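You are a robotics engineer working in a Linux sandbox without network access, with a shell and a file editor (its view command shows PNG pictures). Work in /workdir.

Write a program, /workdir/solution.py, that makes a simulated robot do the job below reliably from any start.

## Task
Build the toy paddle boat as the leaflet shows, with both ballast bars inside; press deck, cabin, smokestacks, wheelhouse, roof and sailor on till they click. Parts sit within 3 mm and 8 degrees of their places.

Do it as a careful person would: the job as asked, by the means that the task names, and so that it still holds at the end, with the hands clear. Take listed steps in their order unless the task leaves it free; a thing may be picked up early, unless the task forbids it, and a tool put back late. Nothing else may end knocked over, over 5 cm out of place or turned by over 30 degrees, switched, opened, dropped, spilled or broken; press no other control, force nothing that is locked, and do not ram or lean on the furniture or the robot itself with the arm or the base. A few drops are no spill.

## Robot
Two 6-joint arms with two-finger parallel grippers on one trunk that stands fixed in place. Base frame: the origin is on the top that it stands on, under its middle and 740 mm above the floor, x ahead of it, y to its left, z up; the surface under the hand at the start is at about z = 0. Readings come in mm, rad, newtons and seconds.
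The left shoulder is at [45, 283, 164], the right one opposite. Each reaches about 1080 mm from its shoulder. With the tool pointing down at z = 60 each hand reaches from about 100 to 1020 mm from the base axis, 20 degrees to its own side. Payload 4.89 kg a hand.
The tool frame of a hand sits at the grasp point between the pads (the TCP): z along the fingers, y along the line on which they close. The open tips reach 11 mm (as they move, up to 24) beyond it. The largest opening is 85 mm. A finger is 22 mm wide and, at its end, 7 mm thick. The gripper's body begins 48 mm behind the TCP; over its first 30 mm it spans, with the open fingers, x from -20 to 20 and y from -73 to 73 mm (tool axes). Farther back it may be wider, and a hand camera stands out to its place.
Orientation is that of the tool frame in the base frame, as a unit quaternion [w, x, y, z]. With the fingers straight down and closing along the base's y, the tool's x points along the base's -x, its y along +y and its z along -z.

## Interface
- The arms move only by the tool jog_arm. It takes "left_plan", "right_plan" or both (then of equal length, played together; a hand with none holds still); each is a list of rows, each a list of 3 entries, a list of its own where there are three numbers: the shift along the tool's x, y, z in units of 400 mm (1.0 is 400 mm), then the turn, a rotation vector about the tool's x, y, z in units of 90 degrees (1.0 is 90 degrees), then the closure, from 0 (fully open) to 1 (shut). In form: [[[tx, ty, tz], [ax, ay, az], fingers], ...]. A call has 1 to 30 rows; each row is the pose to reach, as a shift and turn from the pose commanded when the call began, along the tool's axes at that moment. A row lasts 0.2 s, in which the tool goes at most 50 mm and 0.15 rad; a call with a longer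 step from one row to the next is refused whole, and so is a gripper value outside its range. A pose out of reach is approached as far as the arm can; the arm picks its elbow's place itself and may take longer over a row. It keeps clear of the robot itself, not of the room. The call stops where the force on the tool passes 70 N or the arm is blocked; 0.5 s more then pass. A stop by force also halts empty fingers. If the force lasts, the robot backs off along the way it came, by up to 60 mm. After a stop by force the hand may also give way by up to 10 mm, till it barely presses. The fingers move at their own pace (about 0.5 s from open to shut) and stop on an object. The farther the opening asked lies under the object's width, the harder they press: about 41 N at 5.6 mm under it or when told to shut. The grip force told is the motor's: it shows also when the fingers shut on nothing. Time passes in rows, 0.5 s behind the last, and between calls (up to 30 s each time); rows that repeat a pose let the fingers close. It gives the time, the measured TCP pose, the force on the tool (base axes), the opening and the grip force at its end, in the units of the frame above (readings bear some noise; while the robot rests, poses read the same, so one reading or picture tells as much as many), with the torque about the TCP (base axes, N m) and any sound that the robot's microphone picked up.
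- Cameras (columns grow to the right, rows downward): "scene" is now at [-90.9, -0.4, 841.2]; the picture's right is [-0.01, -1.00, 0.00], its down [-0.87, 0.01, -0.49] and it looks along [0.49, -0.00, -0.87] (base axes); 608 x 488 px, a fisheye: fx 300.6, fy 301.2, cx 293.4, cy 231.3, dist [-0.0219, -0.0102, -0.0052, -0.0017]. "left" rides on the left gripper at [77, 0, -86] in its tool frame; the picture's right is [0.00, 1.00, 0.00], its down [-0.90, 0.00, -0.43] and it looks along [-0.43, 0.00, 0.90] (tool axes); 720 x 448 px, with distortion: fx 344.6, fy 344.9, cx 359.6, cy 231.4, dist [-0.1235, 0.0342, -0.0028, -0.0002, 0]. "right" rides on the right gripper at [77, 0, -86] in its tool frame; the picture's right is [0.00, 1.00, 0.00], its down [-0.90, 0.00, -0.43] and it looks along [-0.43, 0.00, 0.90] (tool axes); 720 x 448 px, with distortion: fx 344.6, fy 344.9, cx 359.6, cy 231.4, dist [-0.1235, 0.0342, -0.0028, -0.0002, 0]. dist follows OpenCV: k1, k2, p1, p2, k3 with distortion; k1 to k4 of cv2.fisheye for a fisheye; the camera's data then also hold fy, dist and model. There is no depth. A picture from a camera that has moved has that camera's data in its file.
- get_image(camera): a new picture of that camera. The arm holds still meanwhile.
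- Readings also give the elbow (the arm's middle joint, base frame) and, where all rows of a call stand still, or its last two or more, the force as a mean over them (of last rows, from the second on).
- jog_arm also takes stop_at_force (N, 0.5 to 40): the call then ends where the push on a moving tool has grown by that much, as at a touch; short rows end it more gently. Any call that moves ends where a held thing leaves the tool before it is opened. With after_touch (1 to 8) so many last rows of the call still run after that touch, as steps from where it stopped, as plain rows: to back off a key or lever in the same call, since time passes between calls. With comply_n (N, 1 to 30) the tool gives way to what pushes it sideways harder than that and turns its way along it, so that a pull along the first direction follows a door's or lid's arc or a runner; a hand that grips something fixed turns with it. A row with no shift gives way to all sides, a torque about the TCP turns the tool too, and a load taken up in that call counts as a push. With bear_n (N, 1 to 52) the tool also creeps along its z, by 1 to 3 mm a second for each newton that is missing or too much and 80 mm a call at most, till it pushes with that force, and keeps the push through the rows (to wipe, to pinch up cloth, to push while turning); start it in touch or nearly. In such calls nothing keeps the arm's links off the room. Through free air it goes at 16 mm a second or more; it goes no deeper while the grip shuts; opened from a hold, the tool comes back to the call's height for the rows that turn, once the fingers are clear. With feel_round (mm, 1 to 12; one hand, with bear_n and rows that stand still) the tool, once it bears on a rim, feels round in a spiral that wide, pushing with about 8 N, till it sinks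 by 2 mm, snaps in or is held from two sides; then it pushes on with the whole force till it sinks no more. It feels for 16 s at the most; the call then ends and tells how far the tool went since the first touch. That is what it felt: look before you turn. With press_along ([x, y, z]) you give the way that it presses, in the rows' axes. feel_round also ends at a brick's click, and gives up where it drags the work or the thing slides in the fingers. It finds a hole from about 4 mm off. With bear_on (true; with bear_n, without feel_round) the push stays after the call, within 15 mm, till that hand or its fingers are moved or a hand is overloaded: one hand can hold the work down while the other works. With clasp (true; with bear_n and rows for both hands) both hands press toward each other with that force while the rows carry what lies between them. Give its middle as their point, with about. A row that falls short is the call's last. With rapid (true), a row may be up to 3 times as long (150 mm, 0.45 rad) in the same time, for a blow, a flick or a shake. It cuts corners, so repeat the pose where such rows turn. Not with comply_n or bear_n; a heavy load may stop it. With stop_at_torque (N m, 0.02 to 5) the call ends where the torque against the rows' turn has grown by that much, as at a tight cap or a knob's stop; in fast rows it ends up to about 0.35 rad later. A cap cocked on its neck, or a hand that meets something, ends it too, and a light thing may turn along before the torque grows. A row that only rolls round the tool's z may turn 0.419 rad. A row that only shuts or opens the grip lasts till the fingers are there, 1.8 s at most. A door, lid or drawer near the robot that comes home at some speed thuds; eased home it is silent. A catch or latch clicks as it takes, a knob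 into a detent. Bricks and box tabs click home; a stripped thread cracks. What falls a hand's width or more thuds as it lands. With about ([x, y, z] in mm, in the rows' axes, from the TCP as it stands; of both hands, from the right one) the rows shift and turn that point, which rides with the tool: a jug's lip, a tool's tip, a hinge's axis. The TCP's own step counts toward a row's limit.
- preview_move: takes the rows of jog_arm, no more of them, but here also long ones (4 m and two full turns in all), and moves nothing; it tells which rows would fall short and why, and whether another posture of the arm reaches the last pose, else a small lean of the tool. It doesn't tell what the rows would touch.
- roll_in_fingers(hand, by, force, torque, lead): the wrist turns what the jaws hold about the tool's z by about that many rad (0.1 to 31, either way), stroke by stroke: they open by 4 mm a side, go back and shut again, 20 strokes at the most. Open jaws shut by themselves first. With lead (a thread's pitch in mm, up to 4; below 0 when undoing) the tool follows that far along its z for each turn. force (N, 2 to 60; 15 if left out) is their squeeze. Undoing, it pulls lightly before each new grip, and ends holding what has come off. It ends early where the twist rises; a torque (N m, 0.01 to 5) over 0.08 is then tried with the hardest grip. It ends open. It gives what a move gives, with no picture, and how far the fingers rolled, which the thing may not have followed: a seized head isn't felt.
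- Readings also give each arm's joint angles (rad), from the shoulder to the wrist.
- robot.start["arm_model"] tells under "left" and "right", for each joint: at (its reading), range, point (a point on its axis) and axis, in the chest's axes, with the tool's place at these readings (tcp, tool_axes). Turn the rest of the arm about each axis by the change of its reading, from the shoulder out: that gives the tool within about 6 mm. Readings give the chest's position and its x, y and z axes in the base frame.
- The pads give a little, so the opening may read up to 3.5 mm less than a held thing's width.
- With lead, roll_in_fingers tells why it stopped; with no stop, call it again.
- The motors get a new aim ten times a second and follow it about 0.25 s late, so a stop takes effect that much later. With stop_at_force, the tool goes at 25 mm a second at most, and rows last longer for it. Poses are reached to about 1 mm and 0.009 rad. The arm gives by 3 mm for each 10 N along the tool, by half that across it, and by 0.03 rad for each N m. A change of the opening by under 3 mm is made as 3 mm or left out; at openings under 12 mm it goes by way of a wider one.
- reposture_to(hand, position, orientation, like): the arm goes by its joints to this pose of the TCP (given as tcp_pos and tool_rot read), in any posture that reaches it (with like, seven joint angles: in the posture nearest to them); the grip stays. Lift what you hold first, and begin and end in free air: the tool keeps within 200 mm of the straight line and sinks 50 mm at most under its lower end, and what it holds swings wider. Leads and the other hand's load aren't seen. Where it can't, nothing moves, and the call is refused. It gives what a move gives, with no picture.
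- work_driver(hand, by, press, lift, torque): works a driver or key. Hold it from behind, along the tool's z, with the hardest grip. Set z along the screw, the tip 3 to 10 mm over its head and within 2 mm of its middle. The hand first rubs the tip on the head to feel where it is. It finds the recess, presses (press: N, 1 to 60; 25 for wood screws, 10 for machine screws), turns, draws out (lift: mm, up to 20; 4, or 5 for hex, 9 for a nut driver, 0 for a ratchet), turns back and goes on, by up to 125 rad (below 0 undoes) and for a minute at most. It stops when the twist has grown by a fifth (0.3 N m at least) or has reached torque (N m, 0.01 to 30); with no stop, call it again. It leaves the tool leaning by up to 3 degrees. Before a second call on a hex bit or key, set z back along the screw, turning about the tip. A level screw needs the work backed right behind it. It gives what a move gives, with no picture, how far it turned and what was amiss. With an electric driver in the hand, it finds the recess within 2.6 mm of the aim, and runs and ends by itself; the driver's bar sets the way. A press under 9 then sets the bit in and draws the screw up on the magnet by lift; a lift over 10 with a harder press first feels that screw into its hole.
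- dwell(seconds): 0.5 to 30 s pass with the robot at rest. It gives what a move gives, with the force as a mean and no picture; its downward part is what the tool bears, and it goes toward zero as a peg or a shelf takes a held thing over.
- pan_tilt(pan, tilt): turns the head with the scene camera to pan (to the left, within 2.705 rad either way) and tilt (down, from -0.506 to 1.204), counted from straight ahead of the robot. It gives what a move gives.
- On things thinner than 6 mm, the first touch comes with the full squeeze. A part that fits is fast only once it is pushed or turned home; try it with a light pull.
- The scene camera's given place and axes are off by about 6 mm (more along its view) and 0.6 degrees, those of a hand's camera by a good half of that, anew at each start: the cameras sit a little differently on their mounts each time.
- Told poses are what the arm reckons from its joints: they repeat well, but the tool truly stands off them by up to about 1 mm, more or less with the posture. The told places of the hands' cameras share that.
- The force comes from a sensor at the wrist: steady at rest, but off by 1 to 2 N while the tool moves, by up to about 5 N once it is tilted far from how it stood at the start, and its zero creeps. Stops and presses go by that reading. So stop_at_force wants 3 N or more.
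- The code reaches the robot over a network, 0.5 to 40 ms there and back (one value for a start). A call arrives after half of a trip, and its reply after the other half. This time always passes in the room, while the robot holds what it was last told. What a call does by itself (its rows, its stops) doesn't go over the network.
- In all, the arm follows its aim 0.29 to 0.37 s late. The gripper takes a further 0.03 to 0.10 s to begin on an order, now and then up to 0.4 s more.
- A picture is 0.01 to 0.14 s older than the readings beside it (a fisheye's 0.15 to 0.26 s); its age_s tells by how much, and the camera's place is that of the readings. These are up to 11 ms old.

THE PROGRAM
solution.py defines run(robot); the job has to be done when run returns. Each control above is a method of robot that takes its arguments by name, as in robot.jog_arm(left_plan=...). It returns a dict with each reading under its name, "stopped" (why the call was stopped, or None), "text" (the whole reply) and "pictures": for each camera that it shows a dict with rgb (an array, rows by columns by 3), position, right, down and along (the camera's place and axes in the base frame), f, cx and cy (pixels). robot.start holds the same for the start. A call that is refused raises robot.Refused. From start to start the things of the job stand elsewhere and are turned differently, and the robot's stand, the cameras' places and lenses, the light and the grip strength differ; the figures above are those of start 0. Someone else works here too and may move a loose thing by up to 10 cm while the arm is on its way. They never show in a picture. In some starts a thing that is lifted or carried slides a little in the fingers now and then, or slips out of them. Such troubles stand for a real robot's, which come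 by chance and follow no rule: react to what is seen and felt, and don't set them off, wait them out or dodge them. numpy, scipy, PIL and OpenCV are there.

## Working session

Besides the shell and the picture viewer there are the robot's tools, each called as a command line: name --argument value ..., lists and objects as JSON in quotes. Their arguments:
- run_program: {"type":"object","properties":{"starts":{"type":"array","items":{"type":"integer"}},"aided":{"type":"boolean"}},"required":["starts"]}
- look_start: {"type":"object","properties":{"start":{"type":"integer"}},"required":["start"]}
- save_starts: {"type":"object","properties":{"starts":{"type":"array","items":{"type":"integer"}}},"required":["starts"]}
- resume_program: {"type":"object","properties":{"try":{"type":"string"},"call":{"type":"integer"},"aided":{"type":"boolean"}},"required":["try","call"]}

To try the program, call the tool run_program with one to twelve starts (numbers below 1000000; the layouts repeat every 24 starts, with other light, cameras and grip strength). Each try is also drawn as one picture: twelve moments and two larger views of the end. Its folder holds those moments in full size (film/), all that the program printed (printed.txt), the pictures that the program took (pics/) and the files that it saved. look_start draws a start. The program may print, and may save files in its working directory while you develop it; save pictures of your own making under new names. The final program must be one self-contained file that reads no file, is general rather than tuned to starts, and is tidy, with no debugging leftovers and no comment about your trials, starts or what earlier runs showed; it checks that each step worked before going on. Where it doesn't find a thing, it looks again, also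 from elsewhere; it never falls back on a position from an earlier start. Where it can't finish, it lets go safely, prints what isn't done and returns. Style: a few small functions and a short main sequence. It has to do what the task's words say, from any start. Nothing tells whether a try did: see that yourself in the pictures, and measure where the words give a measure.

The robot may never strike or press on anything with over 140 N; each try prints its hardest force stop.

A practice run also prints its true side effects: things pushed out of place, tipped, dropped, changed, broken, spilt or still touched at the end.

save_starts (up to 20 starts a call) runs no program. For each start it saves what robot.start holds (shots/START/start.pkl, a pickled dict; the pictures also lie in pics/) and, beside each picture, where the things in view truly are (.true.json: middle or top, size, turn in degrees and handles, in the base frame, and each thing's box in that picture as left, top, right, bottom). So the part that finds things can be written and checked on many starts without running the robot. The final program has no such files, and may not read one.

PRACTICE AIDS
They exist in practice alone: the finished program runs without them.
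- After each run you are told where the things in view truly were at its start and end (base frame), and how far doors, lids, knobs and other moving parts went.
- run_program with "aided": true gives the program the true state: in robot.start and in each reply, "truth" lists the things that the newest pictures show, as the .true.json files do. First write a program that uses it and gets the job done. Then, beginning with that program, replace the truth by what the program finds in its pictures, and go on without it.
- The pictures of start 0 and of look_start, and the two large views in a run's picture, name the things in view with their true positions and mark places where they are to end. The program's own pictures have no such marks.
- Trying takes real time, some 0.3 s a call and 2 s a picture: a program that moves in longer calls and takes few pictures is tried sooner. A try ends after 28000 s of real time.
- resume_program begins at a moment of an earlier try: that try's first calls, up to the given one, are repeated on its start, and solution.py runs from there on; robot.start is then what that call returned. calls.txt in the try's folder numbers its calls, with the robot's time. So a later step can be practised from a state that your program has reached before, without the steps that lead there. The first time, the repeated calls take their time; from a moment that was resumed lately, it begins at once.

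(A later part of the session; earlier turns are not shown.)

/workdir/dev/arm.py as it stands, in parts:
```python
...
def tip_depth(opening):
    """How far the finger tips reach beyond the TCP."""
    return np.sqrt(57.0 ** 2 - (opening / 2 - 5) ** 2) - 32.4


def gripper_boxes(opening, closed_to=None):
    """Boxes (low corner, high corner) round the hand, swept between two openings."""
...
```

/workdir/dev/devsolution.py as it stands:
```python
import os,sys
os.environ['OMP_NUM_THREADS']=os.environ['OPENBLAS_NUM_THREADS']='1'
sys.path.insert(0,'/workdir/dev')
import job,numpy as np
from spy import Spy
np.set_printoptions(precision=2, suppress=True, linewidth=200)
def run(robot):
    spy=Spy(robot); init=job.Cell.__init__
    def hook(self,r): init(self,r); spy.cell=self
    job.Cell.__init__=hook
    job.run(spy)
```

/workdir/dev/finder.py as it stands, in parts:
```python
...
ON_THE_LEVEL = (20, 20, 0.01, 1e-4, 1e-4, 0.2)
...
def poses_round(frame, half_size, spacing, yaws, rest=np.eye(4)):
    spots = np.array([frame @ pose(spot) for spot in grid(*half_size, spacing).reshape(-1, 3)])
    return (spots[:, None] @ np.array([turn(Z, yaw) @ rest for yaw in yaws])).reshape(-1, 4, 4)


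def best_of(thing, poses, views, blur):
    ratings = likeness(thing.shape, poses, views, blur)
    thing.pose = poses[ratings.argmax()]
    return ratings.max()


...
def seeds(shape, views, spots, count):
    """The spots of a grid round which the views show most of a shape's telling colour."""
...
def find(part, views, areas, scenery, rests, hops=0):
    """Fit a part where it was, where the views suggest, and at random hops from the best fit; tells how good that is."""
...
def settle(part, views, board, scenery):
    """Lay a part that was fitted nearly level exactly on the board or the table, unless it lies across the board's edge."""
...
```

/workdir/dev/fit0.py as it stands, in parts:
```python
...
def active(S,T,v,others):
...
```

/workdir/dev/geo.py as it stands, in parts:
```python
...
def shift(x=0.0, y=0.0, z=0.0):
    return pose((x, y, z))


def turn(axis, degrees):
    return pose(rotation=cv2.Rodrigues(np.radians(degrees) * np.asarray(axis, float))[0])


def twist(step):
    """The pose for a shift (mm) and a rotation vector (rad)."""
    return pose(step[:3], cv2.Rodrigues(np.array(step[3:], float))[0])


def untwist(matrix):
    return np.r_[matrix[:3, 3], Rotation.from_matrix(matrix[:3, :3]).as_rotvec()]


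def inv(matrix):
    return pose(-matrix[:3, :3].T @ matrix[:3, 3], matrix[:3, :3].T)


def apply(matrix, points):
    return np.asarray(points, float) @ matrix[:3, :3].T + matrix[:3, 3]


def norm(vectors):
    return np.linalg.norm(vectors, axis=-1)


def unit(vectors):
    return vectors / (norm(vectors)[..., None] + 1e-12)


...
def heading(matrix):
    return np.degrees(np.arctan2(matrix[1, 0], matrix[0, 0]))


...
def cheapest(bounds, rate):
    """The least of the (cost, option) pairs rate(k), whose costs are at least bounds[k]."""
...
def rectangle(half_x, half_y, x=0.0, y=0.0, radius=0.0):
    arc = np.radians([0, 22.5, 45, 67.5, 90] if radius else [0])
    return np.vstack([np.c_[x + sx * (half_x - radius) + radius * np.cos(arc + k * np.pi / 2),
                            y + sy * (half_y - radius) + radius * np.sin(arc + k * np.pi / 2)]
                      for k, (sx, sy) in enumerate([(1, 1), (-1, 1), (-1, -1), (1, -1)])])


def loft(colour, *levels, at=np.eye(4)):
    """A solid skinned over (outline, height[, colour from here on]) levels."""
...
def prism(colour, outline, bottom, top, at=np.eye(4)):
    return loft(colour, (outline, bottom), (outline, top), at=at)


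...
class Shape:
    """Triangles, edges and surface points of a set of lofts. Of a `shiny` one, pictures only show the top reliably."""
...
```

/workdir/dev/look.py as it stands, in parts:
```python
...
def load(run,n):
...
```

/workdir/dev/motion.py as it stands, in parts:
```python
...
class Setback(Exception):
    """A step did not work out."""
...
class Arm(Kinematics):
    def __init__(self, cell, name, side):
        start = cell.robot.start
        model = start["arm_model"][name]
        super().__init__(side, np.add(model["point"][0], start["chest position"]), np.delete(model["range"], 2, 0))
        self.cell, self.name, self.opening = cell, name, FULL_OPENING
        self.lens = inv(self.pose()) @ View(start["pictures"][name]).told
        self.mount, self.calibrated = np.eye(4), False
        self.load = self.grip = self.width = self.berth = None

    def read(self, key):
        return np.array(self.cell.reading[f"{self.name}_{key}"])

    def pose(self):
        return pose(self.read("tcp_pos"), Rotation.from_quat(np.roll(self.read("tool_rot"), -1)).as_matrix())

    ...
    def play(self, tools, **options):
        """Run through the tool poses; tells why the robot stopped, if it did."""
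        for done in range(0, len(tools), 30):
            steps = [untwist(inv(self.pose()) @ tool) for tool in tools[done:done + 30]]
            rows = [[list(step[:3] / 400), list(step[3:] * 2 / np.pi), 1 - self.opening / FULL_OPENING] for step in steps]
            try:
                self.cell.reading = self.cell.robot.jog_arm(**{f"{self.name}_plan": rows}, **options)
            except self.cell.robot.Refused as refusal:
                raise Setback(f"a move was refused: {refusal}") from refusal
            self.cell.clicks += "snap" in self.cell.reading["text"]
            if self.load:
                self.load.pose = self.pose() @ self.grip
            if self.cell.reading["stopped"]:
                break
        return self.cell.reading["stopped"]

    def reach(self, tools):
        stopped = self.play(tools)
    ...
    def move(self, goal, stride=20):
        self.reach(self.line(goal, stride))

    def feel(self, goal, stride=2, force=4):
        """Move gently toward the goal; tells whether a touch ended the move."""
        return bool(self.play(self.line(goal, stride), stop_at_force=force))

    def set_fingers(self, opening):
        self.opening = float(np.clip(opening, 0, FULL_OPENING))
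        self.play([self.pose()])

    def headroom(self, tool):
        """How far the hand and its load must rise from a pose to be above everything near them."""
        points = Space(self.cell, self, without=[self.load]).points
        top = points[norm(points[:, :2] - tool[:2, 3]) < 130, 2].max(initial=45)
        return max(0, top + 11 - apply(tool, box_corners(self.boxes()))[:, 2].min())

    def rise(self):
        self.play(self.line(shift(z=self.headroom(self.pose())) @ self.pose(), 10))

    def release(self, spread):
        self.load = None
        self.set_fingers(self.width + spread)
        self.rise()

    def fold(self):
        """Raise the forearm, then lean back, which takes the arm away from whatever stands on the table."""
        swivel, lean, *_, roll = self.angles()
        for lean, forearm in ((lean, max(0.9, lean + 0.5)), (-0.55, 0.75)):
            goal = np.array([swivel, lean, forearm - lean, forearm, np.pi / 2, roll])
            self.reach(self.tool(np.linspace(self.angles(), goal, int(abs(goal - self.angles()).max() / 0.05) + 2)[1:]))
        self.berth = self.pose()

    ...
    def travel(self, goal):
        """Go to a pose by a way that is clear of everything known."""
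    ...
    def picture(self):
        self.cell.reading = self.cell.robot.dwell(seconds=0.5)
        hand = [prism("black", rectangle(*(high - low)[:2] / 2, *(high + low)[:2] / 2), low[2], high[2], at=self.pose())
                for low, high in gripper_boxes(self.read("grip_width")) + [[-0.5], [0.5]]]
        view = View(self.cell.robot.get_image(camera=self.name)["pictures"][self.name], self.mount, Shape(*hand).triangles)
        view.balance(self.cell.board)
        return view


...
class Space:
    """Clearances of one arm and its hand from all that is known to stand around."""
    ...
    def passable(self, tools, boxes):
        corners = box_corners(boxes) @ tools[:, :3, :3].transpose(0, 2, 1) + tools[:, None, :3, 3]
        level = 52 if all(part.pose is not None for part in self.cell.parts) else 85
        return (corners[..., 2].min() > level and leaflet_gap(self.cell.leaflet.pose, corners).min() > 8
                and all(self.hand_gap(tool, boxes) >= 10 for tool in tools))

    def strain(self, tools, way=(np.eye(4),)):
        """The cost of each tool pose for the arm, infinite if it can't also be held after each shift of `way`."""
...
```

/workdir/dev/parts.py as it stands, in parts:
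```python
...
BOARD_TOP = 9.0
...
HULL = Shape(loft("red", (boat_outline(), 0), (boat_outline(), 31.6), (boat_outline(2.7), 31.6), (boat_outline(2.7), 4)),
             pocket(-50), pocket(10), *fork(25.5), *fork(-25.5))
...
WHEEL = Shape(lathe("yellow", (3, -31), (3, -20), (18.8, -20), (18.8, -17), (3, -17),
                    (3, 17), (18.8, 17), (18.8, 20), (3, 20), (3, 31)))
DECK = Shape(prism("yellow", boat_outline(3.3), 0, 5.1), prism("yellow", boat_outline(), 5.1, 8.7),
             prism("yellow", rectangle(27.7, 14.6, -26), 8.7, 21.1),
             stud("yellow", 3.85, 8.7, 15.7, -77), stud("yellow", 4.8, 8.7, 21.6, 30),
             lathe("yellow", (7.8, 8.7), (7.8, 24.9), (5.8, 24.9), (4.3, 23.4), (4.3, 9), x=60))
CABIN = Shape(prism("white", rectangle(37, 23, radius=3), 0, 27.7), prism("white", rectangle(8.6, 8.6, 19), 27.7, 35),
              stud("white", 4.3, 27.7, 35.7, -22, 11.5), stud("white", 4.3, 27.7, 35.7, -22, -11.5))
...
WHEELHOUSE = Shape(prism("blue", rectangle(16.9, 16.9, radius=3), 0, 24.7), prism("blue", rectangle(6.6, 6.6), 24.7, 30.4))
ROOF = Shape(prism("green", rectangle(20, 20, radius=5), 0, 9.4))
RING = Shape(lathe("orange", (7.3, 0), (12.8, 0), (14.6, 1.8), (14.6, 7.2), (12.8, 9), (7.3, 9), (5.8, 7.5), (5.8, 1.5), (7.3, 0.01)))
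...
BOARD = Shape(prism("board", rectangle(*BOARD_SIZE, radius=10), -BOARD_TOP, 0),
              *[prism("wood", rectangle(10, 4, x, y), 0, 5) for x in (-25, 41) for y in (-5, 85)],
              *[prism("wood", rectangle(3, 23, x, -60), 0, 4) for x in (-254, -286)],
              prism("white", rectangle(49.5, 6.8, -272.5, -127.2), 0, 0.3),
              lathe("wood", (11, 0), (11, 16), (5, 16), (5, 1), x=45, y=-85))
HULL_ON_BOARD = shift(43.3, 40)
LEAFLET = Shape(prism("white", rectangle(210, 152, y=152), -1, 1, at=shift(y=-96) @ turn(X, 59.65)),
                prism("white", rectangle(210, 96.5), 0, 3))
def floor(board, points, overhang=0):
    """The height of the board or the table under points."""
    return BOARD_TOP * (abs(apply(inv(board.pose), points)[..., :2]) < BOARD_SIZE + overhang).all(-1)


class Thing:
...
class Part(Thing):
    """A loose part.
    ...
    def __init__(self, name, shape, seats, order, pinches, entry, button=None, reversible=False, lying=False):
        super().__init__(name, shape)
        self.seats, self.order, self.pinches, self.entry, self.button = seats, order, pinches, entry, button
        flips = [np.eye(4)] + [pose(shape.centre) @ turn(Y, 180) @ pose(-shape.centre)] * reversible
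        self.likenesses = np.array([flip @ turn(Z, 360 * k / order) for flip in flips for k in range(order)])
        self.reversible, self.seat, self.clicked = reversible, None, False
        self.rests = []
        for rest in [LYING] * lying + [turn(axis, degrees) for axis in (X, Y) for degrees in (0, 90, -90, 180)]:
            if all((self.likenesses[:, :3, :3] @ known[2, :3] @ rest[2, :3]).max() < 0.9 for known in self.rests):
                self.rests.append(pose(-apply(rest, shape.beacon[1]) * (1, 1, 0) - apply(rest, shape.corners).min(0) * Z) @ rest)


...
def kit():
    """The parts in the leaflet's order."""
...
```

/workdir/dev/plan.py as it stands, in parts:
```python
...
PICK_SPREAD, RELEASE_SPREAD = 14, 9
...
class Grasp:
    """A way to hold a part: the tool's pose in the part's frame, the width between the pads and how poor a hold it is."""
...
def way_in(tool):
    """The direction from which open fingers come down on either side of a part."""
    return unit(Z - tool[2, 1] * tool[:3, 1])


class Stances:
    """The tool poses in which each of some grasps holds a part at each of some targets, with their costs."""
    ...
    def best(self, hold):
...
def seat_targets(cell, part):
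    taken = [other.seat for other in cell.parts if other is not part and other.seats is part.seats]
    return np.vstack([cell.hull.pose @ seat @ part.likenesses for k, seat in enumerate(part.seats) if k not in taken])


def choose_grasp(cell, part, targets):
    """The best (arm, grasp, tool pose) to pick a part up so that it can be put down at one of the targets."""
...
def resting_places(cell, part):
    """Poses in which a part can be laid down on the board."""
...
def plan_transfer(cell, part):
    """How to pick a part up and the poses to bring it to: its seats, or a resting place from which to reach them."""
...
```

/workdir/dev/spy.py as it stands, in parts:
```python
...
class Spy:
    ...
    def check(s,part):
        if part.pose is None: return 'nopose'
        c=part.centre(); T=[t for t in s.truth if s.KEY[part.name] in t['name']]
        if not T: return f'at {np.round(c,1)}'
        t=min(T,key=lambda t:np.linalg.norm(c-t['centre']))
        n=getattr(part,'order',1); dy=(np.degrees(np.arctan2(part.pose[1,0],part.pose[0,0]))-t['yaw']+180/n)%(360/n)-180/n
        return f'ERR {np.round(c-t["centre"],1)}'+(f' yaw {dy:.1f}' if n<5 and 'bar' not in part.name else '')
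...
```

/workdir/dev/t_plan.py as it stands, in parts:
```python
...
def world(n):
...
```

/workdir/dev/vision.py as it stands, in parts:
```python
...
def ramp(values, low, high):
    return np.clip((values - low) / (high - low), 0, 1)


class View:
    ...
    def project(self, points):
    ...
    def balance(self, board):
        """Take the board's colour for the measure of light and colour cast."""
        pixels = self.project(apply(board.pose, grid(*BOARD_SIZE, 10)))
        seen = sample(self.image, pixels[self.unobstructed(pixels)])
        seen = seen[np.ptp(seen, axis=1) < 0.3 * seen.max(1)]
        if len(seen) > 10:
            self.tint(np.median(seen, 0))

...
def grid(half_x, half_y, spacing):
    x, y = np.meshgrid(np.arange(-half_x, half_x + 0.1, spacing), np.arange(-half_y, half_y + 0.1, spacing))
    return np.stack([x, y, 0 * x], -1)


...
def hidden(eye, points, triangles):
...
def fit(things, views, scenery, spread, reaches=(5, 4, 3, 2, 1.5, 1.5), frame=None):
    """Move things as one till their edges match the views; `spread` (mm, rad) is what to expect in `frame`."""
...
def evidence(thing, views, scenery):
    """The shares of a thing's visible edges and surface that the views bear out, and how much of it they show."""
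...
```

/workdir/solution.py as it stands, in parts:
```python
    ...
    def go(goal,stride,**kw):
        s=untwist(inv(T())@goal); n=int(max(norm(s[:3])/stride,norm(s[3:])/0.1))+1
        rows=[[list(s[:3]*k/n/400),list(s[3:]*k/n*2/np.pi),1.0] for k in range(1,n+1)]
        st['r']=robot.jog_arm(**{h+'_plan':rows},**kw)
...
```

```bash
cd /workdir; cut -c1-230 runs/015_start10/printed.txt | head -40
```

```text
     boat smokestack [549.0, -116.0, 105.0] 146.0 1
     boat smokestack [572.0, -115.0, 93.0] -51.0 0
     paddle boat hull [561.0, -88.0, 25.0] 90.0 0
down 1.1 0.6 603.2 [535.7, -101.9, 122.6] [-1.3, -1.1, 1.7] ["stopped in row 9 (right hand): the force on the tool changed by as much as was asked; the commanded pose now lies on the row's line, as far along as the tool got"]
  feel 605.6 [534.6, -100.9, 117.2] [-1.4, -0.9, 3.0] ['the right tool went since the first touch: [-0.8, 0.7, -5.0]', 'stopped in row 2 (right hand): it sank and bears again, or is held from two sides; the commanded pose is now t
     boat smokestack [549.0, -115.0, 95.0] 146.0 1
     boat smokestack [572.0, -115.0, 93.0] -51.0 0
     paddle boat hull [561.0, -88.0, 25.0] 90.0 0
  up 607.5 [534.3, -101.0, 128.6] [-0.4, -1.2, 0.8] []
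down 0 0 611.9 [534.7, -101.9, 117.4] [-1.1, -0.5, 3.0] ["stopped in row 14 (right hand): the force on the tool changed by as much as was asked; the commanded pose now lies on the row's line, as far along as the tool got"]
     boat smokestack [549.0, -115.0, 95.0] 146.0 1
     boat smokestack [572.0, -115.0, 93.0] -51.0 0
     paddle boat hull [561.0, -88.0, 25.0] 90.0 0
  up 613.8 [534.6, -102.5, 128.6] [-0.8, -0.9, 1.2] []
down 2 2 616.9 [536.7, -101.0, 123.5] [-1.4, -1.2, 1.6] ["stopped in row 8 (right hand): the force on the tool changed by as much as was asked; the commanded pose now lies on the row's line, as far along as the tool got"]
  feel 620.5 [534.8, -100.5, 117.0] [-0.7, -0.7, 3.2] ['the right tool went since the first touch: [-1.9, 0.4, -6.2]', 'stopped in row 2 (right hand): it sank and bears again, or is held from two sides; the commanded pose is now t
     boat smokestack [549.0, -115.0, 95.0] 145.0 1
     boat smokestack [572.0, -115.0, 93.0] -51.0 0
     paddle boat hull [561.0, -88.0, 25.0] 90.0 0
  up 622.4 [534.7, -100.6, 128.6] [-0.8, -1.0, 1.4] []
down -2 2 625.7 [533.6, -100.9, 122.4] [-0.7, -1.5, 2.2] ["stopped in row 10 (right hand): the force on the tool changed by as much as was asked; the commanded pose now lies on the row's line, as far along as the tool got"]
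  feel 643.0 [531.5, -105.7, 115.6] [5.7, 0.3, 10.7] ['the right tool went since the first touch: [-2.7, -4.6, -6.2]']
     boat smokestack [546.0, -120.0, 95.0] 146.0 1
     boat smokestack [569.0, -119.0, 94.0] -51.0 1
     paddle boat hull [559.0, -93.0, 26.0] 90.0 1
  up 645.1 [529.5, -106.1, 125.2] [-1.4, -1.0, 1.1] []
down -2 -2 648.5 [533.2, -105.4, 121.6] [0.0, -1.5, 2.2] ["stopped in row 10 (right hand): the force on the tool changed by as much as was asked; the commanded pose now lies on the row's line, as far along as the tool got"]
  feel 652.1 [533.1, -105.3, 115.8] [-0.4, -1.6, 3.2] ['the right tool went since the first touch: [-0.2, -0.1, -5.3]', 'stopped in row 2 (right hand): it sank and bears again, or is held from two sides; the commanded pose is now 
     boat smokestack [548.0, -119.0, 95.0] 147.0 1
     boat smokestack [571.0, -119.0, 93.0] -51.0 0
     paddle boat hull [560.0, -93.0, 25.0] 90.0 0
  up 654.2 [532.8, -105.0, 127.9] [-0.6, -1.1, 1.1] []
down 2 -2 657.5 [537.3, -104.4, 122.7] [-0.6, -1.1, 2.6] ["stopped in row 10 (right hand): the force on the tool changed by as much as was asked; the commanded pose now lies on the row's line, as far along as the tool got"]
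  feel 663.1 [533.5, -104.7, 115.3] [-1.4, -1.0, 3.5] ['the right tool went since the first touch: [-3.7, -0.3, -7.1]', 'stopped in row 2 (right hand): it sank and bears again, or is held from two sides; the commanded pose is now 
     boat smokestack [548.0, -119.0, 95.0] 146.0 3
     boat smokestack [571.0, -119.0, 93.0] -51.0 0
     paddle boat hull [560.0, -93.0, 25.0] 90.0 0
  up 665.2 [533.2, -104.7, 128.0] [-0.9, -1.0, 2.0] []
```

```bash
cd /workdir; cp dev/devsolution.py solution.py
cd dev; python - <<'E'
import re
def sub(path, old, new, count=1):
    s=open(path).read(); assert old in s,(path,old); open(path,'w').write(s.replace(old,new,count))
# ---- motion
sub('motion.py','''            try:
                self.cell.reading = self.cell.robot.jog_arm(**{f"{self.name}_plan": rows}, **options)
            except self.cell.robot.Refused as refusal:
                raise Setback(f"a move was refused: {refusal}") from refusal
            self.cell.clicks += "snap" in self.cell.reading["text"]
            if self.load:
                self.load.pose = self.pose() @ self.grip
            if self.cell.reading["stopped"]:
                break
        return self.cell.reading["stopped"]
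''','''            self.cell.order("jog_arm", **{f"{self.name}_plan": rows}, **options)
            self.follow_load()
            if self.cell.reading["stopped"]:
                break
        return self.cell.reading["stopped"]

    def follow_load(self):
        part = self.load
        if part:
            part.pose = self.pose() @ self.grip
            if self.read("grip_width") < self.width - 4.5:
                self.load, part.fallen = None, True
                raise Setback(f"the {part.name} slipped out of the fingers")
''')
sub('motion.py','''        self.cell.reading = self.cell.robot.dwell(seconds=0.5)
''','''        self.cell.order("dwell", seconds=0.5)
        self.follow_load()
''')
sub('motion.py','''    def set_fingers(self''','''    def feel_round(self):
        """Feel for the seat in a spiral; tells whether the load sank into it."""
        return "sank" in (self.play([self.pose()] * 2, bear_n=9, feel_round=4, press_along=list(-self.pose()[2, :3])) or "")

    def set_fingers(self''')
sub('motion.py','''        self.mount, self.calibrated = np.eye(4), False
''','''        self.mount, self.calibrated = np.eye(4), False
''')
sub('parts.py','self.reversible, self.seat, self.clicked = reversible, None, False','self.reversible, self.seat, self.presses, self.clicked, self.fallen = reversible, None, 0, False, False')
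sub('parts.py','ROOF = Shape(prism("green", rectangle(20, 20, radius=5), 0, 9.4))','''ROOF = Shape(loft("green", (rectangle(6.9, 6.9, radius=0.1), 6), (rectangle(6.9, 6.9, radius=0.1), 0),
                  (rectangle(20, 20, radius=5), 0), (rectangle(20, 20, radius=5), 9.4)))''')
E
cat > cell.py <<'E'
from motion import *
from finder import *

# ---------------------------------------------------------------- the robot and what it knows

class Cell:
    def __init__(self, robot):
        self.robot, self.reading = robot, robot.start
        self.random, self.restlessness, self.clicks = np.random.default_rng(0), 0, 0
        self.hull = Part("hull", HULL, [], 1, [], 0)
        self.board, self.leaflet = Thing("board", BOARD), Thing("leaflet", LEAFLET)
        self.parts, self.leaflet_margin, self.adrift = kit(), 40, False
        self.arms, self.active = [Arm(self, "left", 1), Arm(self, "right", -1)], None

    def order(self, control, **arguments):
        try:
            self.reading = getattr(self.robot, control)(**arguments)
        except self.robot.Refused as refusal:
            raise Setback(f"a move was refused: {refusal}") from refusal
        self.clicks += "snap" in self.reading["text"]

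    def scenery(self):
        return [thing for thing in (self.board, self.leaflet, self.hull, *self.parts) if thing.pose is not None]

    def boat(self):
        return [self.hull, *(part for part in self.parts if part.seat is not None)]

    def boat_top(self):
        return [thing for thing in self.boat() if thing.shape in (HULL, DECK)][-1]

    def use(self, arm):
        """Only one arm is out at a time."""
        if self.active not in (None, arm):
            self.active.travel(self.active.berth)
        self.active = arm

    def switching_cost(self, arm):
        return (8 if self.active not in (None, arm) else 0) + (0 if arm.calibrated else 25)

    def viewpoint(self, arm, points, distance, slant, unlike):
        """The best tool pose for a picture of the points, with its cost."""
        points = points.reshape(-1, 3)
        target, ray = points.mean(0), turn(Y, -14)[:3, 2]
        ranges = distance * np.array([1, 1.3, 1.7])
        leans = [np.eye(4)] + [turn(Z, way) @ turn(Y, lean) @ turn(Z, -way) for lean in (15, 30) for way in range(0, 360, 45)]
        turned = (np.array(leans)[:, None] @ np.array([turn(Z, yaw) @ DOWN for yaw in range(0, 360, 30)])).reshape(-1, 4, 4)
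        tools = np.vstack([pose(target) @ turned @ pose(-arm.lens[:3, 3] - far * ray) for far in ranges])
        space = Space(self, arm, without=[arm.load])
        cameras = tools @ arm.lens
        x, y, z = np.einsum("pji,pnj->ipn", cameras[:, :3, :3], points - cameras[:, None, :3, 3])
        framed = (abs(x) < 1.05 * z) & (y > -0.66 * z) & ((y < 0.09 * z) | ((abs(x) < 0.25 * z) & (y < 0.47 * z)))
        steepness = np.degrees(np.arccos(-tools[:, 2, :3] @ ray))
        cost = (space.strain(tools) + 60 * (1 - framed.mean(1)) + np.repeat([0, 7, 16], len(turned))
                + 0.3 * abs(steepness - slant) + 10 * (1 + tools[:, 2, 2]))
        for view in unlike:
            cost += 12 * ramp(unit(cameras[:, :2, 3] - target[:2]) @ unit(view.pose[:2, 3] - target[:2]), -0.3, 1)
            cost += 8 * ramp(cameras[:, :3, 0] @ view.pose[:3, 0], -0.3, 1)
        blinds = np.vstack([apply(thing.pose, thing.shape.triangles) for thing in (self.leaflet, *self.boat())])
        boxes = arm.boxes() if arm.load else gripper_boxes(FULL_OPENING)

        def rate(k):
            if not space.passable(tools[k:k + 1], boxes):
                return np.inf, None
            return cost[k] + 40 * hidden(cameras[k, :3, 3], points, blinds).mean(), tools[k]

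        return cheapest(cost, rate)

    def look(self, points, distance, slant=20, unlike=(), arm=None):
        """Take a picture of the points from about this distance and angle, and from another side than `unlike`."""
        arms = [arm] if arm else [each for each in self.arms if each.load] or self.arms
        options = [(cost + self.switching_cost(each), each, tool) for each in arms
                   for cost, tool in [self.viewpoint(each, points, distance, slant, unlike)]]
        cost, arm, tool = min(options, key=first)
        if np.isinf(cost):
            raise Setback("no arm can take the picture")
        self.use(arm)
        arm.opening = arm.opening if arm.load else FULL_OPENING
        arm.travel(tool)
        return arm.picture()

    def look_twice(self, centre, size, distance, slant):
        points = centre + grid(size, size, size / 2)
        view = self.look(points, distance, slant)
        return [view, self.look(points, distance, slant, [view], self.active)]

    def ground(self, points):
        return points * (1, 1, 0) + floor(self.board, points)[..., None] * Z

    def shelves(self):
        """Grids of spots on the boat on which a part may come to lie."""
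        levels = {HULL: 4, DECK: 36, CABIN: 64}
        return [apply(self.hull.pose, grid(100, 50, 2) + levels[thing.shape] * Z) for thing in self.boat() if thing.shape in levels]

    def track_boat(self, views):
        """Fit the boat anew if the views show enough of it: it is light and shifts when touched."""
        before, top = self.hull.pose, self.boat_top()
        if evidence(top, views, self.scenery())[2] > 0.12:
            height = floor(self.board, before[:3, 3], overhang=60)
            carry(self.boat(), shift(*before[:2, 3], height) @ turn(Z, heading(before)) @ inv(before))
            fit(self.boat(), views, self.scenery(), (0.4, 0.4, 0.15, 0.001, 0.001, 0.004), (8, 6, 4, 3, 2, 1.5, 1.5))
            edges, paint, _ = evidence(top, views, self.scenery())
            self.adrift = edges < 0.4 or paint < 0.4
        log("  boat", untwist(inv(before) @ self.hull.pose) * [1, 1, 1, 57, 57, 57], np.array(evidence(top, views, self.scenery())), self.robot.check(self.hull))

    def find_boat(self):
        """Look for the boat round where it was."""
        top = self.boat_top()
        was, centre = top.pose, top.centre()
        views = self.look_twice(centre, 110, 300, 20)
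        area = apply(shift(*centre[:2], was[2, 3]), grid(200, 200, 4))
        scenery = [thing for thing in self.scenery() if thing not in self.boat()]
        rating = find(top, views, [area], scenery, top.rests[:1], hops=4)
        found, top.pose = top.pose, was
        log("find boat", rating)
        if rating > 0.2:
            carry(self.boat(), found @ inv(was))
            self.track_boat(views)
        if self.adrift:
            raise Setback("the boat is not to be found")

    def orient(self):
        """Find hull, board and leaflet with the scene camera."""
        for pan in (0, 0.5, -0.5):
            self.order("pan_tilt", pan=pan, tilt=1.05)
            self.order("dwell", seconds=0.5)
            views = [View(self.robot.get_image(camera="scene")["pictures"]["scene"])]
            for spot in seeds(HULL, views, grid(600, 750, 5) + (450, 0, 25), 1):
                best_of(self.hull, poses_round(shift(*spot[:2], BOARD_TOP), (18, 18), 9, range(0, 360, 8), shift(5)), views, 6)
                fit([self.hull], views, [], ON_THE_LEVEL, (3, 2, 2, 1.5))
                self.board.pose = self.hull.pose @ inv(HULL_ON_BOARD)
                views[0].balance(self.board)
                fit([self.hull, self.board], views, [self.hull], ON_THE_LEVEL)
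                behind = self.board.pose @ shift(0, 310, -BOARD_TOP)
                best_of(self.leaflet, poses_round(behind, (210, 105), 15, range(-32, 33, 4)), views, 10)
                fit([self.leaflet], views, [], ON_THE_LEVEL)
                if evidence(self.hull, views, [])[1] > 0.75 and evidence(self.leaflet, views, [])[0] > 0.45:
                    return
        raise Setback("the hull or the leaflet is not in sight")

    def hull_points(self):
        return apply(self.hull.pose, grid(110, 40, 20) + (-20, 0, 33))

    def calibrate(self, arm):
        """Measure how the hand's camera sits on its mount, from pictures of the bare hull taken from all round."""
        rough, views, marks = not any(each.calibrated for each in self.arms), [], []
        for distance in (320, 220, 165, 165, 165):
            view = self.look(self.hull_points(), distance, 20, views, arm)
            before = self.hull.pose
            best_of(self.hull, poses_round(before, (12, 12) if views else (44, 44), 4, (-2, 0, 2)), [view], 3)
            fit([self.hull], [view], self.scenery(), (10, 10, 4, 0.01, 0.01, 0.05), (6, 5, 4, 3, 2, 2, 1.5, 1.5))
            edges, paint, shown = evidence(self.hull, [view], self.scenery())
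            log(arm.name, "view", self.hull.pose[:3, 3], np.array([edges, paint, shown]))
            if edges < 0.45 or paint < 0.7 or shown < 0.5:
                self.hull.pose = before
                continue
            views.append(view)
            marks.append(view.project(apply(self.hull.pose, HULL.corners)))
            arm.mount, self.hull.pose = solve_mount(views, marks, before)
            if rough:
                carry([self.board, self.leaflet], self.hull.pose @ inv(before))
            log(arm.name, "calib", untwist(arm.mount) * [1, 1, 1, 1e3, 1e3, 1e3], self.hull.pose[:3, 3], round(heading(self.hull.pose), 2))
        if len(views) < 3:
            raise Setback(f"the {arm.name} camera has too few good views of the hull")
        arm.calibrated, self.leaflet_margin = True, 18

    def calibrate_cameras(self):
        """Calibrate the camera of each hand that can get over the hull."""
        def cost(arm):
            return self.viewpoint(arm, self.hull_points(), 220, 20, ())[0]

        for arm in sorted(self.arms, key=cost):
            log("calibration cost", arm.name, cost(arm))
            if not arm.calibrated and (cost(arm) < 35 or not any(each.calibrated for each in self.arms)):
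                self.calibrate(arm)

    def survey(self, every_rest=False):
        """Find the loose parts in pictures of the board and the table round it."""
        views = [self.look(apply(self.board.pose, grid(140, 180, 30) + (x, -30, 15)), 400, 10) for x in (-270, 0, 270)]
        fit([self.board], views, self.scenery(), ON_THE_LEVEL, (10, 7, 5, 3, 2, 1.5))
        area = self.ground(apply(self.board.pose, grid(480, 300, 3)))
        loose = [part for part in self.parts if part.seat is None]
        for part in loose:
            part.pose = None
        for part in sorted(loose, key=lambda part: (part.shape.shiny, -np.prod(np.ptp(part.shape.corners, axis=0)))):
            rating = find(part, views, [area], self.scenery(), part.rests if part.fallen else part.rests[:1])
            log("survey", part.name, round(rating, 2), self.robot.check(part))
            if rating < 0.25:
                part.pose = None


def carry(things, change):
    for thing in things:
        thing.pose = change @ thing.pose


def solve_mount(views, marks, guess):
    """The camera's offset on its mount and the level pose of the hull that put the hull's corners on the marks."""
    def unpack(unknowns):
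        return twist(unknowns[:6]), guess @ twist([*unknowns[6:8], 0, 0, 0, unknowns[8]])

    def errors(unknowns):
        mount, hull = unpack(unknowns)
        for view in views:
            view.pose = view.told @ mount
        misses = [view.project(apply(hull, HULL.corners)) - seen for view, seen in zip(views, marks)]
        return np.r_[np.ravel(misses) / 3, unknowns[:6] / np.repeat([3, 0.007], 3)]

    solution = least_squares(errors, np.zeros(9), x_scale="jac").x
    log("  rms", np.sqrt((errors(solution)[:-6].reshape(len(views), -1) ** 2).mean(1)) * 3)
    return unpack(solution)


def log(*words):
    with open("log.txt", "a") as file:
        print(*words, file=file)
E
sed -i 's/def survey(self, every_rest=False)/def survey(self)/' cell.py
cat > job.py <<'E'
from plan import *

# ---------------------------------------------------------------- the steps

FOUND, CERTAIN = 0.33, 0.55


def examine(cell, part):
    """Measure a part's pose in two close pictures; tells whether it is there."""
    size, top = part.shape.radius, apply(part.pose, part.shape.corners)[:, 2].max()
    views = cell.look_twice(np.r_[part.centre()[:2], top - 2], min(size, 60), 160 + size, 28)
    aboard = norm(part.centre() - cell.hull.centre()) < 130
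    if aboard:
        cell.track_boat(views)
    rating = 0
    if seat_of(cell, part, slack=3) is not None:
        part.pose = cell.hull.pose @ part.seats[seat_of(cell, part, slack=3)]
        rating = find(part, views, [], cell.scenery(), [])
    if rating < CERTAIN or seat_of(cell, part) is None:
        areas = [cell.ground(part.centre() + grid(40 + 2 * size, 40 + 2 * size, 2))] + cell.shelves() * aboard
        rating = find(part, views, areas, cell.scenery(), part.rests if part.fallen else part.rests[:1], hops=14)
    if rating > FOUND and seat_of(cell, part) is None:
        settle(part, views, cell.board, cell.scenery())
    log("examine", part.name, round(rating, 2), cell.robot.check(part), "seat", rating and seat_of(cell, part))
    return rating > FOUND


def search(cell, part, spot):
    """Look for a part round a spot; tells whether something like it is there."""
    part.pose = None
    views = cell.look_twice(cell.ground(spot), 110, 340, 20)
    areas = [cell.ground(spot + grid(260, 260, 2.5)), *cell.shelves()]
    rating = find(part, views, areas, cell.scenery(), part.rests, hops=10)
    log("search", part.name, round(rating, 2), cell.robot.check(part))
    return rating > 0.2


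def locate(cell, part):
    """Find a part where it was, near there, or anywhere."""
    if part.pose is not None:
        spot = part.centre()
        if not part.fallen and examine(cell, part):
            return
        part.fallen = True
        if search(cell, part, spot) and examine(cell, part):
            return
    part.pose = None
    cell.survey()
    if part.pose is None or not examine(cell, part):
        part.pose, part.fallen = None, True
        raise Setback(f"the {part.name} is not to be found")


def seat_of(cell, part, slack=1):
    """The number of the seat that a part is in, if any."""
    for k in cell.free_seats(part):
        errors = inv(cell.hull.pose @ part.seats[k]) @ part.pose @ part.likenesses
        if norm(apply(errors[0], part.shape.centre) - part.shape.centre) < 2.4 * slack and \
                ((errors[:, 2, 2] > np.cos(np.radians(7))) & (errors[:, 0, 0] > np.cos(np.radians(11)))).any():
            return k


def pick(cell, part, arm, width, tool):
    cell.use(arm)
    grip, arm.opening = inv(tool) @ part.pose, min(FULL_OPENING, width + PICK_SPREAD)
    arm.travel(pose(50 * way_in(tool)) @ tool)
    view = arm.picture()
    _, paint, shown = evidence(part, [view], cell.scenery())
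    log("hover", part.name, np.array(evidence(part, [view], cell.scenery())), cell.robot.check(part))
    if shown > 0.3 and paint < 0.4:
        raise Setback(f"the {part.name} has been moved")
    arm.feel(tool, stride=3)
    short = (inv(arm.pose()) @ tool)[:3, 3]
    if norm(short) > 2.5:
        raise Setback(f"the fingers met something on their way to the {part.name}")
    arm.set_fingers(0)
    log("closed", short, arm.read("grip_width"))
    if not -4 < arm.read("grip_width") - width < 2.5:
        arm.set_fingers(max(width, arm.read("grip_width")) + PICK_SPREAD)
        raise Setback(f"the fingers did not get the {part.name}")
    arm.load, arm.grip, arm.width, part.fallen = part, pose(short * (1, 0, 1)) @ grip, width, False
    if arm.feel(shift(z=part.entry + 3) @ arm.pose(), stride=3, force=12):
        arm.release(PICK_SPREAD)
        raise Setback(f"the {part.name} did not come up")


def check_grip(cell, arm, view):
    """Measure how the load sits in the fingers: as it was taken, or slid."""
    part, tool = arm.load, arm.pose()
    held, down, fits = tool @ arm.grip, way_in(tool), []
    pinch = pose(apply(tool, (0, 0, tip_depth(arm.width) - 5)), np.c_[np.cross(tool[:3, 1], down), tool[:3, 1], down])
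    for spread, head_start in (((0.08, 0.15, 0.08, 0.002, 0.003, 0.002), 0.12), ((2, 0.15, 2, 0.003, 0.1, 0.003), 0)):
        part.pose = held
        fit([part], [view], cell.scenery(), spread, (12, 8, 6, 4, 3, 2, 2), pinch)
        fits.append((evidence(part, [view], cell.scenery())[0] + head_start, part.pose))
        log("grip", part.name, (untwist(inv(pinch) @ part.pose @ inv(held) @ pinch) * [1, 1, 1, 57, 57, 57])[[0, 1, 2, 4]], np.array(evidence(part, [view], cell.scenery())), cell.robot.check(part))
    part.pose = max(fits, key=first)[1]
    arm.grip = inv(tool) @ part.pose


def hover(cell, arm, base, targets):
    """Bring the load just over the best of the targets, checking grip and boat on the way; gives that target."""
    part, targets = arm.load, inv(base.pose) @ targets
    for low in (False, True):
        hold = Grasp(inv(arm.grip), arm.width)
        cost, tool = Stances(Space(cell, arm, without=[part]), [hold], base.pose @ targets, RELEASE_SPREAD).best(0)
        if np.isinf(cost):
            raise Setback(f"the {part.name} can't be put down as it is held")
        target = inv(base.pose) @ tool @ arm.grip
        arm.travel(shift(z=arm.headroom(tool)) @ tool)
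        if low and arm.feel(shift(z=part.entry + 7) @ tool, stride=3):
            raise Setback(f"the {part.name} met something on its way down")
        view = arm.picture()
        check_grip(cell, arm, view)
        if base is cell.hull:
            cell.track_boat([view])
            if cell.adrift:
                cell.find_boat()
                return hover(cell, arm, base, base.pose @ targets)
    return base.pose @ target


def place(cell, arm, base, targets):
    """Put the load down at the best of the targets, which are on the hull or the board, and let go."""
    part, clicks = arm.load, cell.clicks
    target = hover(cell, arm, base, targets)
    tool, limit = target @ inv(arm.grip), min(4.5, part.entry / 2 + 0.7)
    overhung = base is cell.hull and part.shape is WHEEL
    arm.move(shift(z=part.entry + 3.5) @ tool, stride=2)
    touched = arm.feel(shift(z=0.5 if overhung else -7) @ tool, stride=1)
    log("down", arm.pose()[:3, 3] - tool[:3, 3], touched)
    if not touched and not overhung:
        raise Setback(f"nothing bears the {part.name}")
    if base is cell.hull and arm.pose()[2, 3] - tool[2, 3] > limit:
        sank = not overhung and arm.feel_round()
        log("felt", arm.pose()[:3, 3] - tool[:3, 3], sank)
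        if not sank and arm.pose()[2, 3] - tool[2, 3] > limit:
            raise Setback(f"the {part.name} does not go into its place")
    part.clicked, part.pose = cell.clicks > clicks, target
    arm.release(RELEASE_SPREAD)


def press(cell, part):
    """Press on a part with the shut fingers till it clicks."""
    button, options = apply(cell.hull.pose @ part.seats[seat_of(cell, part)], part.button), []
    targets = np.array([pose(button) @ turn(Z, heading(cell.hull.pose) + yaw) for yaw in range(0, 360, 30)])
    for arm in cell.arms:
        cost, tool = Stances(Space(cell, arm, above=button[2] + 3), [Grasp(DOWN @ shift(z=-tip_depth(0)), 0)], targets, 0).best(0)
        options.append((cost + cell.switching_cost(arm), arm, tool))
    cost, arm, tool = min(options, key=first)
    if np.isinf(cost):
        raise Setback(f"no hand can press the {part.name}")
    cell.use(arm)
    arm.opening, clicks = 0, cell.clicks
    arm.travel(shift(z=arm.headroom(tool)) @ tool)
    touched = arm.feel(shift(z=7) @ tool, stride=3) or arm.feel(shift(z=-5) @ tool, stride=1)
    log("touch", round(arm.pose()[2, 3] - tool[2, 3], 1))
    if not touched or arm.pose()[2, 3] - tool[2, 3] > 5:
        raise Setback(f"the {part.name} is not where it was to be pressed")
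    for force in (12, 18, 25, 32, 39, 46, 52):
        if cell.clicks == clicks:
            arm.play([arm.pose()] * 4, bear_n=force)
    part.clicked, part.presses = cell.clicks > clicks, part.presses + 1
    log("pressed", part.name, part.clicked)
    arm.rise()


def recover(cell):
    """Get the hand clear and empty after a setback."""
    arm = cell.active
    arm.rise()
    if arm.load:
        places = [shift(z=3) @ place @ arm.load.likenesses for place in resting_places(cell, arm.load)]
        place(cell, arm, cell.board, np.vstack(places))


def persist(cell, step, tries):
    """Repeat a step till it tells that it is done, in other postures after each setback; tells whether it got there."""
    cell.restlessness = 0
    for _ in range(tries):
        try:
            if cell.restlessness and cell.active:
                recover(cell)
            if step():
                return True
        except Setback as setback:
            print(f"Setback: {setback}.")
            log("SETBACK", setback)
            cell.restlessness += 2
    return False


def prepare(cell):
    """Get the arms out of the way, calibrate the cameras and find everything."""
    for arm in cell.arms:
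        if arm.berth is None:
            arm.fold()
    if not any(arm.calibrated for arm in cell.arms):
        cell.orient()
    cell.calibrate_cameras()
    cell.survey()
    return True


def advance(cell, part):
    """Take the next step that a part needs; tells whether it is in its place and fast."""
    if not part.clicked:
        locate(cell, part)
    if cell.adrift:
        cell.find_boat()
        return False
    seat = seat_of(cell, part, slack=3 if part.clicked else 1)
    if seat is None:
        grasp, base, targets = plan_transfer(cell, part)
        pick(cell, part, *grasp)
        place(cell, cell.active, base, targets)
    elif part.button and not part.clicked and part.presses < 3:
        press(cell, part)
    else:
        part.seat, part.pose = seat, cell.hull.pose @ part.seats[seat]
    return part.seat is not None


def withdraw(cell):
    if cell.active:
        recover(cell)
        cell.active.travel(cell.active.berth)
    return True


def run(robot):
    cell = Cell(robot)
    rechecked = [part for part in cell.parts if part.shape in (WHEEL, RING)]
    if persist(cell, lambda: prepare(cell), 4):
        for part in cell.parts + rechecked:
            part.seat = None
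            if not persist(cell, lambda: advance(cell, part), 14):
                break
    persist(cell, lambda: withdraw(cell), 4)
    for part in cell.parts:
        if part.seat is None or part.button and not part.clicked:
            print(f"Not done: the {part.name} {'is not in its place' if part.seat is None else 'did not click'}.")
E
python - <<'E'
def sub(path, old, new, count=1):
    s=open(path).read(); assert old in s,(path,old); open(path,'w').write(s.replace(old,new,count))
sub('plan.py','''    taken = [other.seat for other in cell.parts if other is not part and other.seats is part.seats]
    return np.vstack([cell.hull.pose @ seat @ part.likenesses for k, seat in enumerate(part.seats) if k not in taken])
''','''    return np.vstack([cell.hull.pose @ part.seats[k] @ part.likenesses for k in cell.free_seats(part)])
''')
sub('cell.py','''    def use(self, arm):''','''    def free_seats(self, part):
        taken = [other.seat for other in self.parts if other is not part and other.seats is part.seats]
        return [k for k in range(len(part.seats)) if k not in taken]

    def use(self, arm):''')
E
cat t_plan.py; python -c "import job"
```

```text
from plan import *
from reach import truth as TR
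import pickle,sys,time,json
np.set_printoptions(precision=1, suppress=True, linewidth=200)
KEY={'ballast bar':'bar','paddle wheel':'paddle wheel','deck':'deck','cabin':'cabin','smokestack':'smokestack','wheelhouse':'boat wheelhouse','roof':'roof','life ring':'ring','sailor':'sailor','mast':'mast'}
class Fake:
    def __init__(s,n): s.start=pickle.load(open(f'/workdir/shots/{n}/start.pkl','rb'))
def world(n):
    cell=Cell(Fake(n)); T=TR(n); cell.leaflet_margin=18
    g=lambda k:[t for t in T if k in t['name']]
    h=g('hull')[0]; cell.hull.pose=shift(*h['centre'][:2],9)@turn(Z,h['yaw'])@shift(21.3); cell.board.pose=cell.hull.pose@inv(HULL_ON_BOARD)
    l=g('leaflet')[0]; cell.leaflet.pose=shift(*l['centre'][:2])@turn(Z,l['yaw'])
    for a in cell.arms:
        q=a.angles(); q=np.array([q[0],-0.55,1.3,0.75,np.pi/2,q[5]]); a.berth=a.tool(q)[0]; a.calibrated=True
    used=[]
    for p in cell.parts:
        c=[t for t in g(KEY[p.name]) if t not in used]
        if not c: continue
        t=c[0]; used.append(t)
        yaw=t['yaw']+(90 if p.shape is BAR else 0)
        if p.shape in (STACK,SAILOR): yaw=np.random.uniform(0,360)
        R=turn(Z,yaw)@pose(rotation=p.rests[0][:3,:3])
        P=pose(t['centre'])@R@pose(-p.shape.centre)
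        pts=apply(P,p.shape.cloud); p.pose=shift(z=(floor(cell.board,pts)-pts[:,2]).max())@P
    return cell
if __name__=='__main__':
  for n in map(int,sys.argv[1:]):
    np.random.seed(n); cell=world(n); line=''; t0=time.time()
    for p in cell.parts:
        if p.pose is None: line+=f' {p.name[-5:]}:?'; continue
        cost,o=choose_grasp(cell,p,seat_targets(cell,p))
        if np.isinf(cost): line+=f' {p.name[-5:]}:NONE'
        else:
            arm,w,tool=o; cell.active=arm
            c2,t2=Stances(Space(cell,arm,[p]),[Grasp(inv(p.pose)@tool,w)],seat_targets(cell,p),RELEASE_SPREAD).best(0)
            tip=apply(inv(p.pose)@tool,[0,0,tip_depth(w)])
            line+=f' {p.name[-5:]}:{arm.name[0].upper()}{cost:.0f}/{angle(tool[:3,2],-Z):.0f}/{angle(t2[:3,2],-Z):.0f}'+(str(tip) if len(sys.argv)<4 else '')
        k=[q.seat for q in cell.parts if q.seats is p.seats].count(0)
        p.seat=k; p.pose=cell.hull.pose@p.seats[k]
    print(n,f'{time.time()-t0:.0f}s',line,flush=True)
```

```bash
cd /workdir/dev; python - <<'E'
def sub(path, old, new, count=1):
    s=open(path).read(); assert old in s,(path,old); open(path,'w').write(s.replace(old,new,count))
sub('cell.py','''        """Fit the boat anew if the views show enough of it: it is light and shifts when touched."""
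        before, top = self.hull.pose, self.boat_top()
        if evidence(top, views, self.scenery())[2] > 0.12:
            height = floor(self.board, before[:3, 3], overhang=60)
            carry(self.boat(), shift(*before[:2, 3], height) @ turn(Z, heading(before)) @ inv(before))
            fit(self.boat(), views, self.scenery(), (0.4, 0.4, 0.15, 0.001, 0.001, 0.004), (8, 6, 4, 3, 2, 1.5, 1.5))
            edges, paint, _ = evidence(top, views, self.scenery())
            self.adrift = edges < 0.4 or paint < 0.4
        log("  boat", untwist(inv(before) @ self.hull.pose) * [1, 1, 1, 57, 57, 57], np.array(evidence(top, views, self.scenery())), self.robot.check(self.hull))
''','''        """Fit the boat anew, as it is light and shifts when touched, and note if it is not there."""
        before = self.hull.pose
        height = floor(self.board, before[:3, 3], overhang=60)
        carry(self.boat(), shift(*before[:2, 3], height) @ turn(Z, heading(before)) @ inv(before))
        fit(self.boat(), views, self.scenery(), (0.4, 0.4, 0.15, 0.001, 0.001, 0.004), (8, 6, 4, 3, 2, 1.5, 1.5))
        edges, paint, shown = evidence(self.boat_top(), views, self.scenery())
        log("  boat", untwist(inv(before) @ self.hull.pose) * [1, 1, 1, 57, 57, 57], np.array([edges, paint, shown]), self.robot.check(self.hull))
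        if shown > 0.12:
            self.adrift = edges < 0.4 or paint < 0.4
        if edges < 0.4 or paint < 0.4 or shown < 0.02:
            carry(self.boat(), before @ inv(self.hull.pose))
''')
sub('job.py','def hover(cell, arm, base, targets):','def hover(cell, arm, base, targets, watching):')
sub('job.py','''        if base is cell.hull:
            cell.track_boat([view])
            if cell.adrift:
                cell.find_boat()
                return hover(cell, arm, base, base.pose @ targets)''','''        if watching:
            cell.track_boat([view])
        if watching and cell.adrift:
            cell.find_boat()
            return hover(cell, arm, base, base.pose @ targets, watching=False)''')
sub('job.py','''    part, clicks = arm.load, cell.clicks
    target = hover(cell, arm, base, targets)
''','''    part, clicks, aboard = arm.load, cell.clicks, base is cell.hull
    target = hover(cell, arm, base, targets, watching=aboard)
''')
sub('job.py','overhung = base is cell.hull and','overhung = aboard and')
sub('job.py','if base is cell.hull and arm.pose()[2, 3] - tool[2, 3] > limit:','if aboard and arm.pose()[2, 3] - tool[2, 3] > limit:')
sub('job.py','''    part.clicked, part.pose = cell.clicks > clicks, target
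''','''    part.clicked, part.pose = cell.clicks > clicks, target
    carry([part, *cell.boat() * aboard], shift(*(arm.pose() - tool)[:2, 3]))
''')
sub('job.py','''    if arm.load:
        places =''','''    if arm.load:
        cell.adrift = True
        places =''')
E
cat > t_plan2.py <<'E'
from t_plan import *
import job,plan
plan.log=lambda *a:None
def press_cost(cell,part):
    button=apply(part.pose,part.button); targets = np.array([pose(button) @ turn(Z, heading(cell.hull.pose) + yaw) for yaw in range(0, 360, 30)])
    return min(Stances(Space(cell, arm, above=button[2] + 3), [Grasp(DOWN @ shift(z=-tip_depth(0)), 0)], targets, 0).best(0)[0] for arm in cell.arms)
for n in map(int,sys.argv[1:]):
    np.random.seed(n); cell=world(n); t0=time.time()
    line='cal '+'/'.join('%.0f'%cell.viewpoint(a,cell.hull_points(),220,20,())[0] for a in cell.arms)
    for p in cell.parts:
        if p.pose is None: line+=f' {p.name[-5:]}:?'
        else:
            line+=f' {p.name[-5:]}:'
            for hop in range(3):
                try: (arm,w,tool),base,targets=plan_transfer(cell,p)
                except Setback: line+='NONE'; break
                cell.active=arm; cost=choose_grasp(cell,p,targets)[0]
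                c2,t2=Stances(Space(cell,arm,[p]),[Grasp(inv(p.pose)@tool,w)],targets,RELEASE_SPREAD).best(0)
                line+=f'{arm.name[0].upper()}{cost:.0f}'
                p.pose=t2@inv(tool)@p.pose
                if base is cell.hull: break
                line+='>'
        k=cell.free_seats(p)[0] if p.pose is None or job.seat_of(cell,p) is None else job.seat_of(cell,p)
        p.seat=k; p.pose=cell.hull.pose@p.seats[k]
        if p.button:
            c=press_cost(cell,p)
            if c>12: line+=f'(press {c:.0f})'
    print(n,f'{time.time()-t0:.0f}s yaw {heading(cell.hull.pose):.0f}',line,flush=True)
E
export OMP_NUM_THREADS=1 OPENBLAS_NUM_THREADS=1
(timeout 560 python t_plan2.py 0 1 2 3 4 5 6 7 8 9 10 11 > /tmp/p1.txt 2>&1 &) ; timeout 560 python t_plan2.py 12 13 14 15 16 17 18 19 20 21 22 23 > /tmp/p2.txt 2>&1; sleep 5; cat /tmp/p1.txt /tmp/p2.txt
```

```text
Traceback (most recent call last):
  File "/workdir/dev/t_plan2.py", line 8, in <module>
    np.random.seed(n); cell=world(n); t0=time.time()
                            ~~~~~^^^
  File "/workdir/dev/t_plan.py", line 12, in world
    l=g('leaflet')[0]; cell.leaflet.pose=shift(*l['centre'][:2])@turn(Z,l['yaw'])
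      ~~~~~~~~~~~~^^^
IndexError: list index out of range
12 13s yaw 45 cal 7/2 t bar:R14 t bar:R12 wheel:R9 deck:NONE cabin:R8 stack:R7>R24 stack:R25>R24 house:R2 roof:R6  ring:R12 ailor:R27 mast:R7
13 17s yaw 45 cal 2/2 t bar:L11 t bar:L29 wheel:L8 deck:L6 cabin:R7 stack:R6>R23 stack:R28 house:R2 roof:R5  ring:R12 ailor:R4>R27 mast:R7
14 32s yaw 90 cal 1/1 t bar:R18 t bar:R10 wheel:R14 deck:R3 cabin:R12 stack:L30 stack:L24 house:L10 roof:L6  ring:L13 ailor:L3>L24>L7 mast:L7
15 24s yaw 90 cal 1/1 t bar:R12 t bar:R15 wheel:R13 deck:R3 cabin:R7 stack:R7>R26 stack:L26 house:L3 roof:L6  ring:L14 ailor:L6>L39 mast:L7
16 6s yaw 45 cal 2/2 t bar:R10 t bar:R10 wheel:R8 deck:R7 cabin:R6 stack:R24 stack:R33 house:R2 roof:R5  ring:R12 ailor:R33 mast:R7
17 25s yaw 90 cal 1/1 t bar:R17 t bar:R10 wheel:R14 deck:R3 cabin:R12 stack:L24 stack:L24 house:L2 roof:L6  ring:L12 ailor:L8>L24>L7 mast:L7
18 17s yaw 90 cal 1/1 t bar:R11 t bar:R10 wheel:R6 deck:R3 cabin:L6 stack:L26 stack:L24 house:L3 roof:L6  ring:L12 ailor:R34 mast:R7
19 39s yaw 90 cal 1/1 t bar:R15 t bar:R15 wheel:R14 deck:R3 cabin:R7 stack:L26 stack:L26 house:L3 roof:L6  ring:L15 ailor:L4>L24>L7 mast:L7
20 17s yaw 45 cal 2/2 t bar:R10 t bar:R15 wheel:R8 deck:R6 cabin:R8 stack:R24 stack:R12>R24 house:R3 roof:R5  ring:R12 ailor:R4>R27 mast:R7
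21 10s yaw 45 cal 2/2 t bar:R10 t bar:R10 wheel:R8 deck:R7 cabin:R6 stack:R24 stack:R6>R26 house:R3 roof:R5  ring:R12 ailor:R34 mast:R7
22 13s yaw 135 cal 2/2 t bar:L10 t bar:L11 wheel:L5 deck:L4 cabin:L17 stack:L28 stack:L14>L24 house:L3 roof:L16  ring:L14 ailor:L3>L26 mast:L8
23 11s yaw 90 cal 1/1 t bar:R10 t bar:R10 wheel:R6 deck:R3 cabin:R7 stack:L24 stack:L13>L25 house:L3 roof:L6  ring:L17 ailor:R30 mast:R7
```

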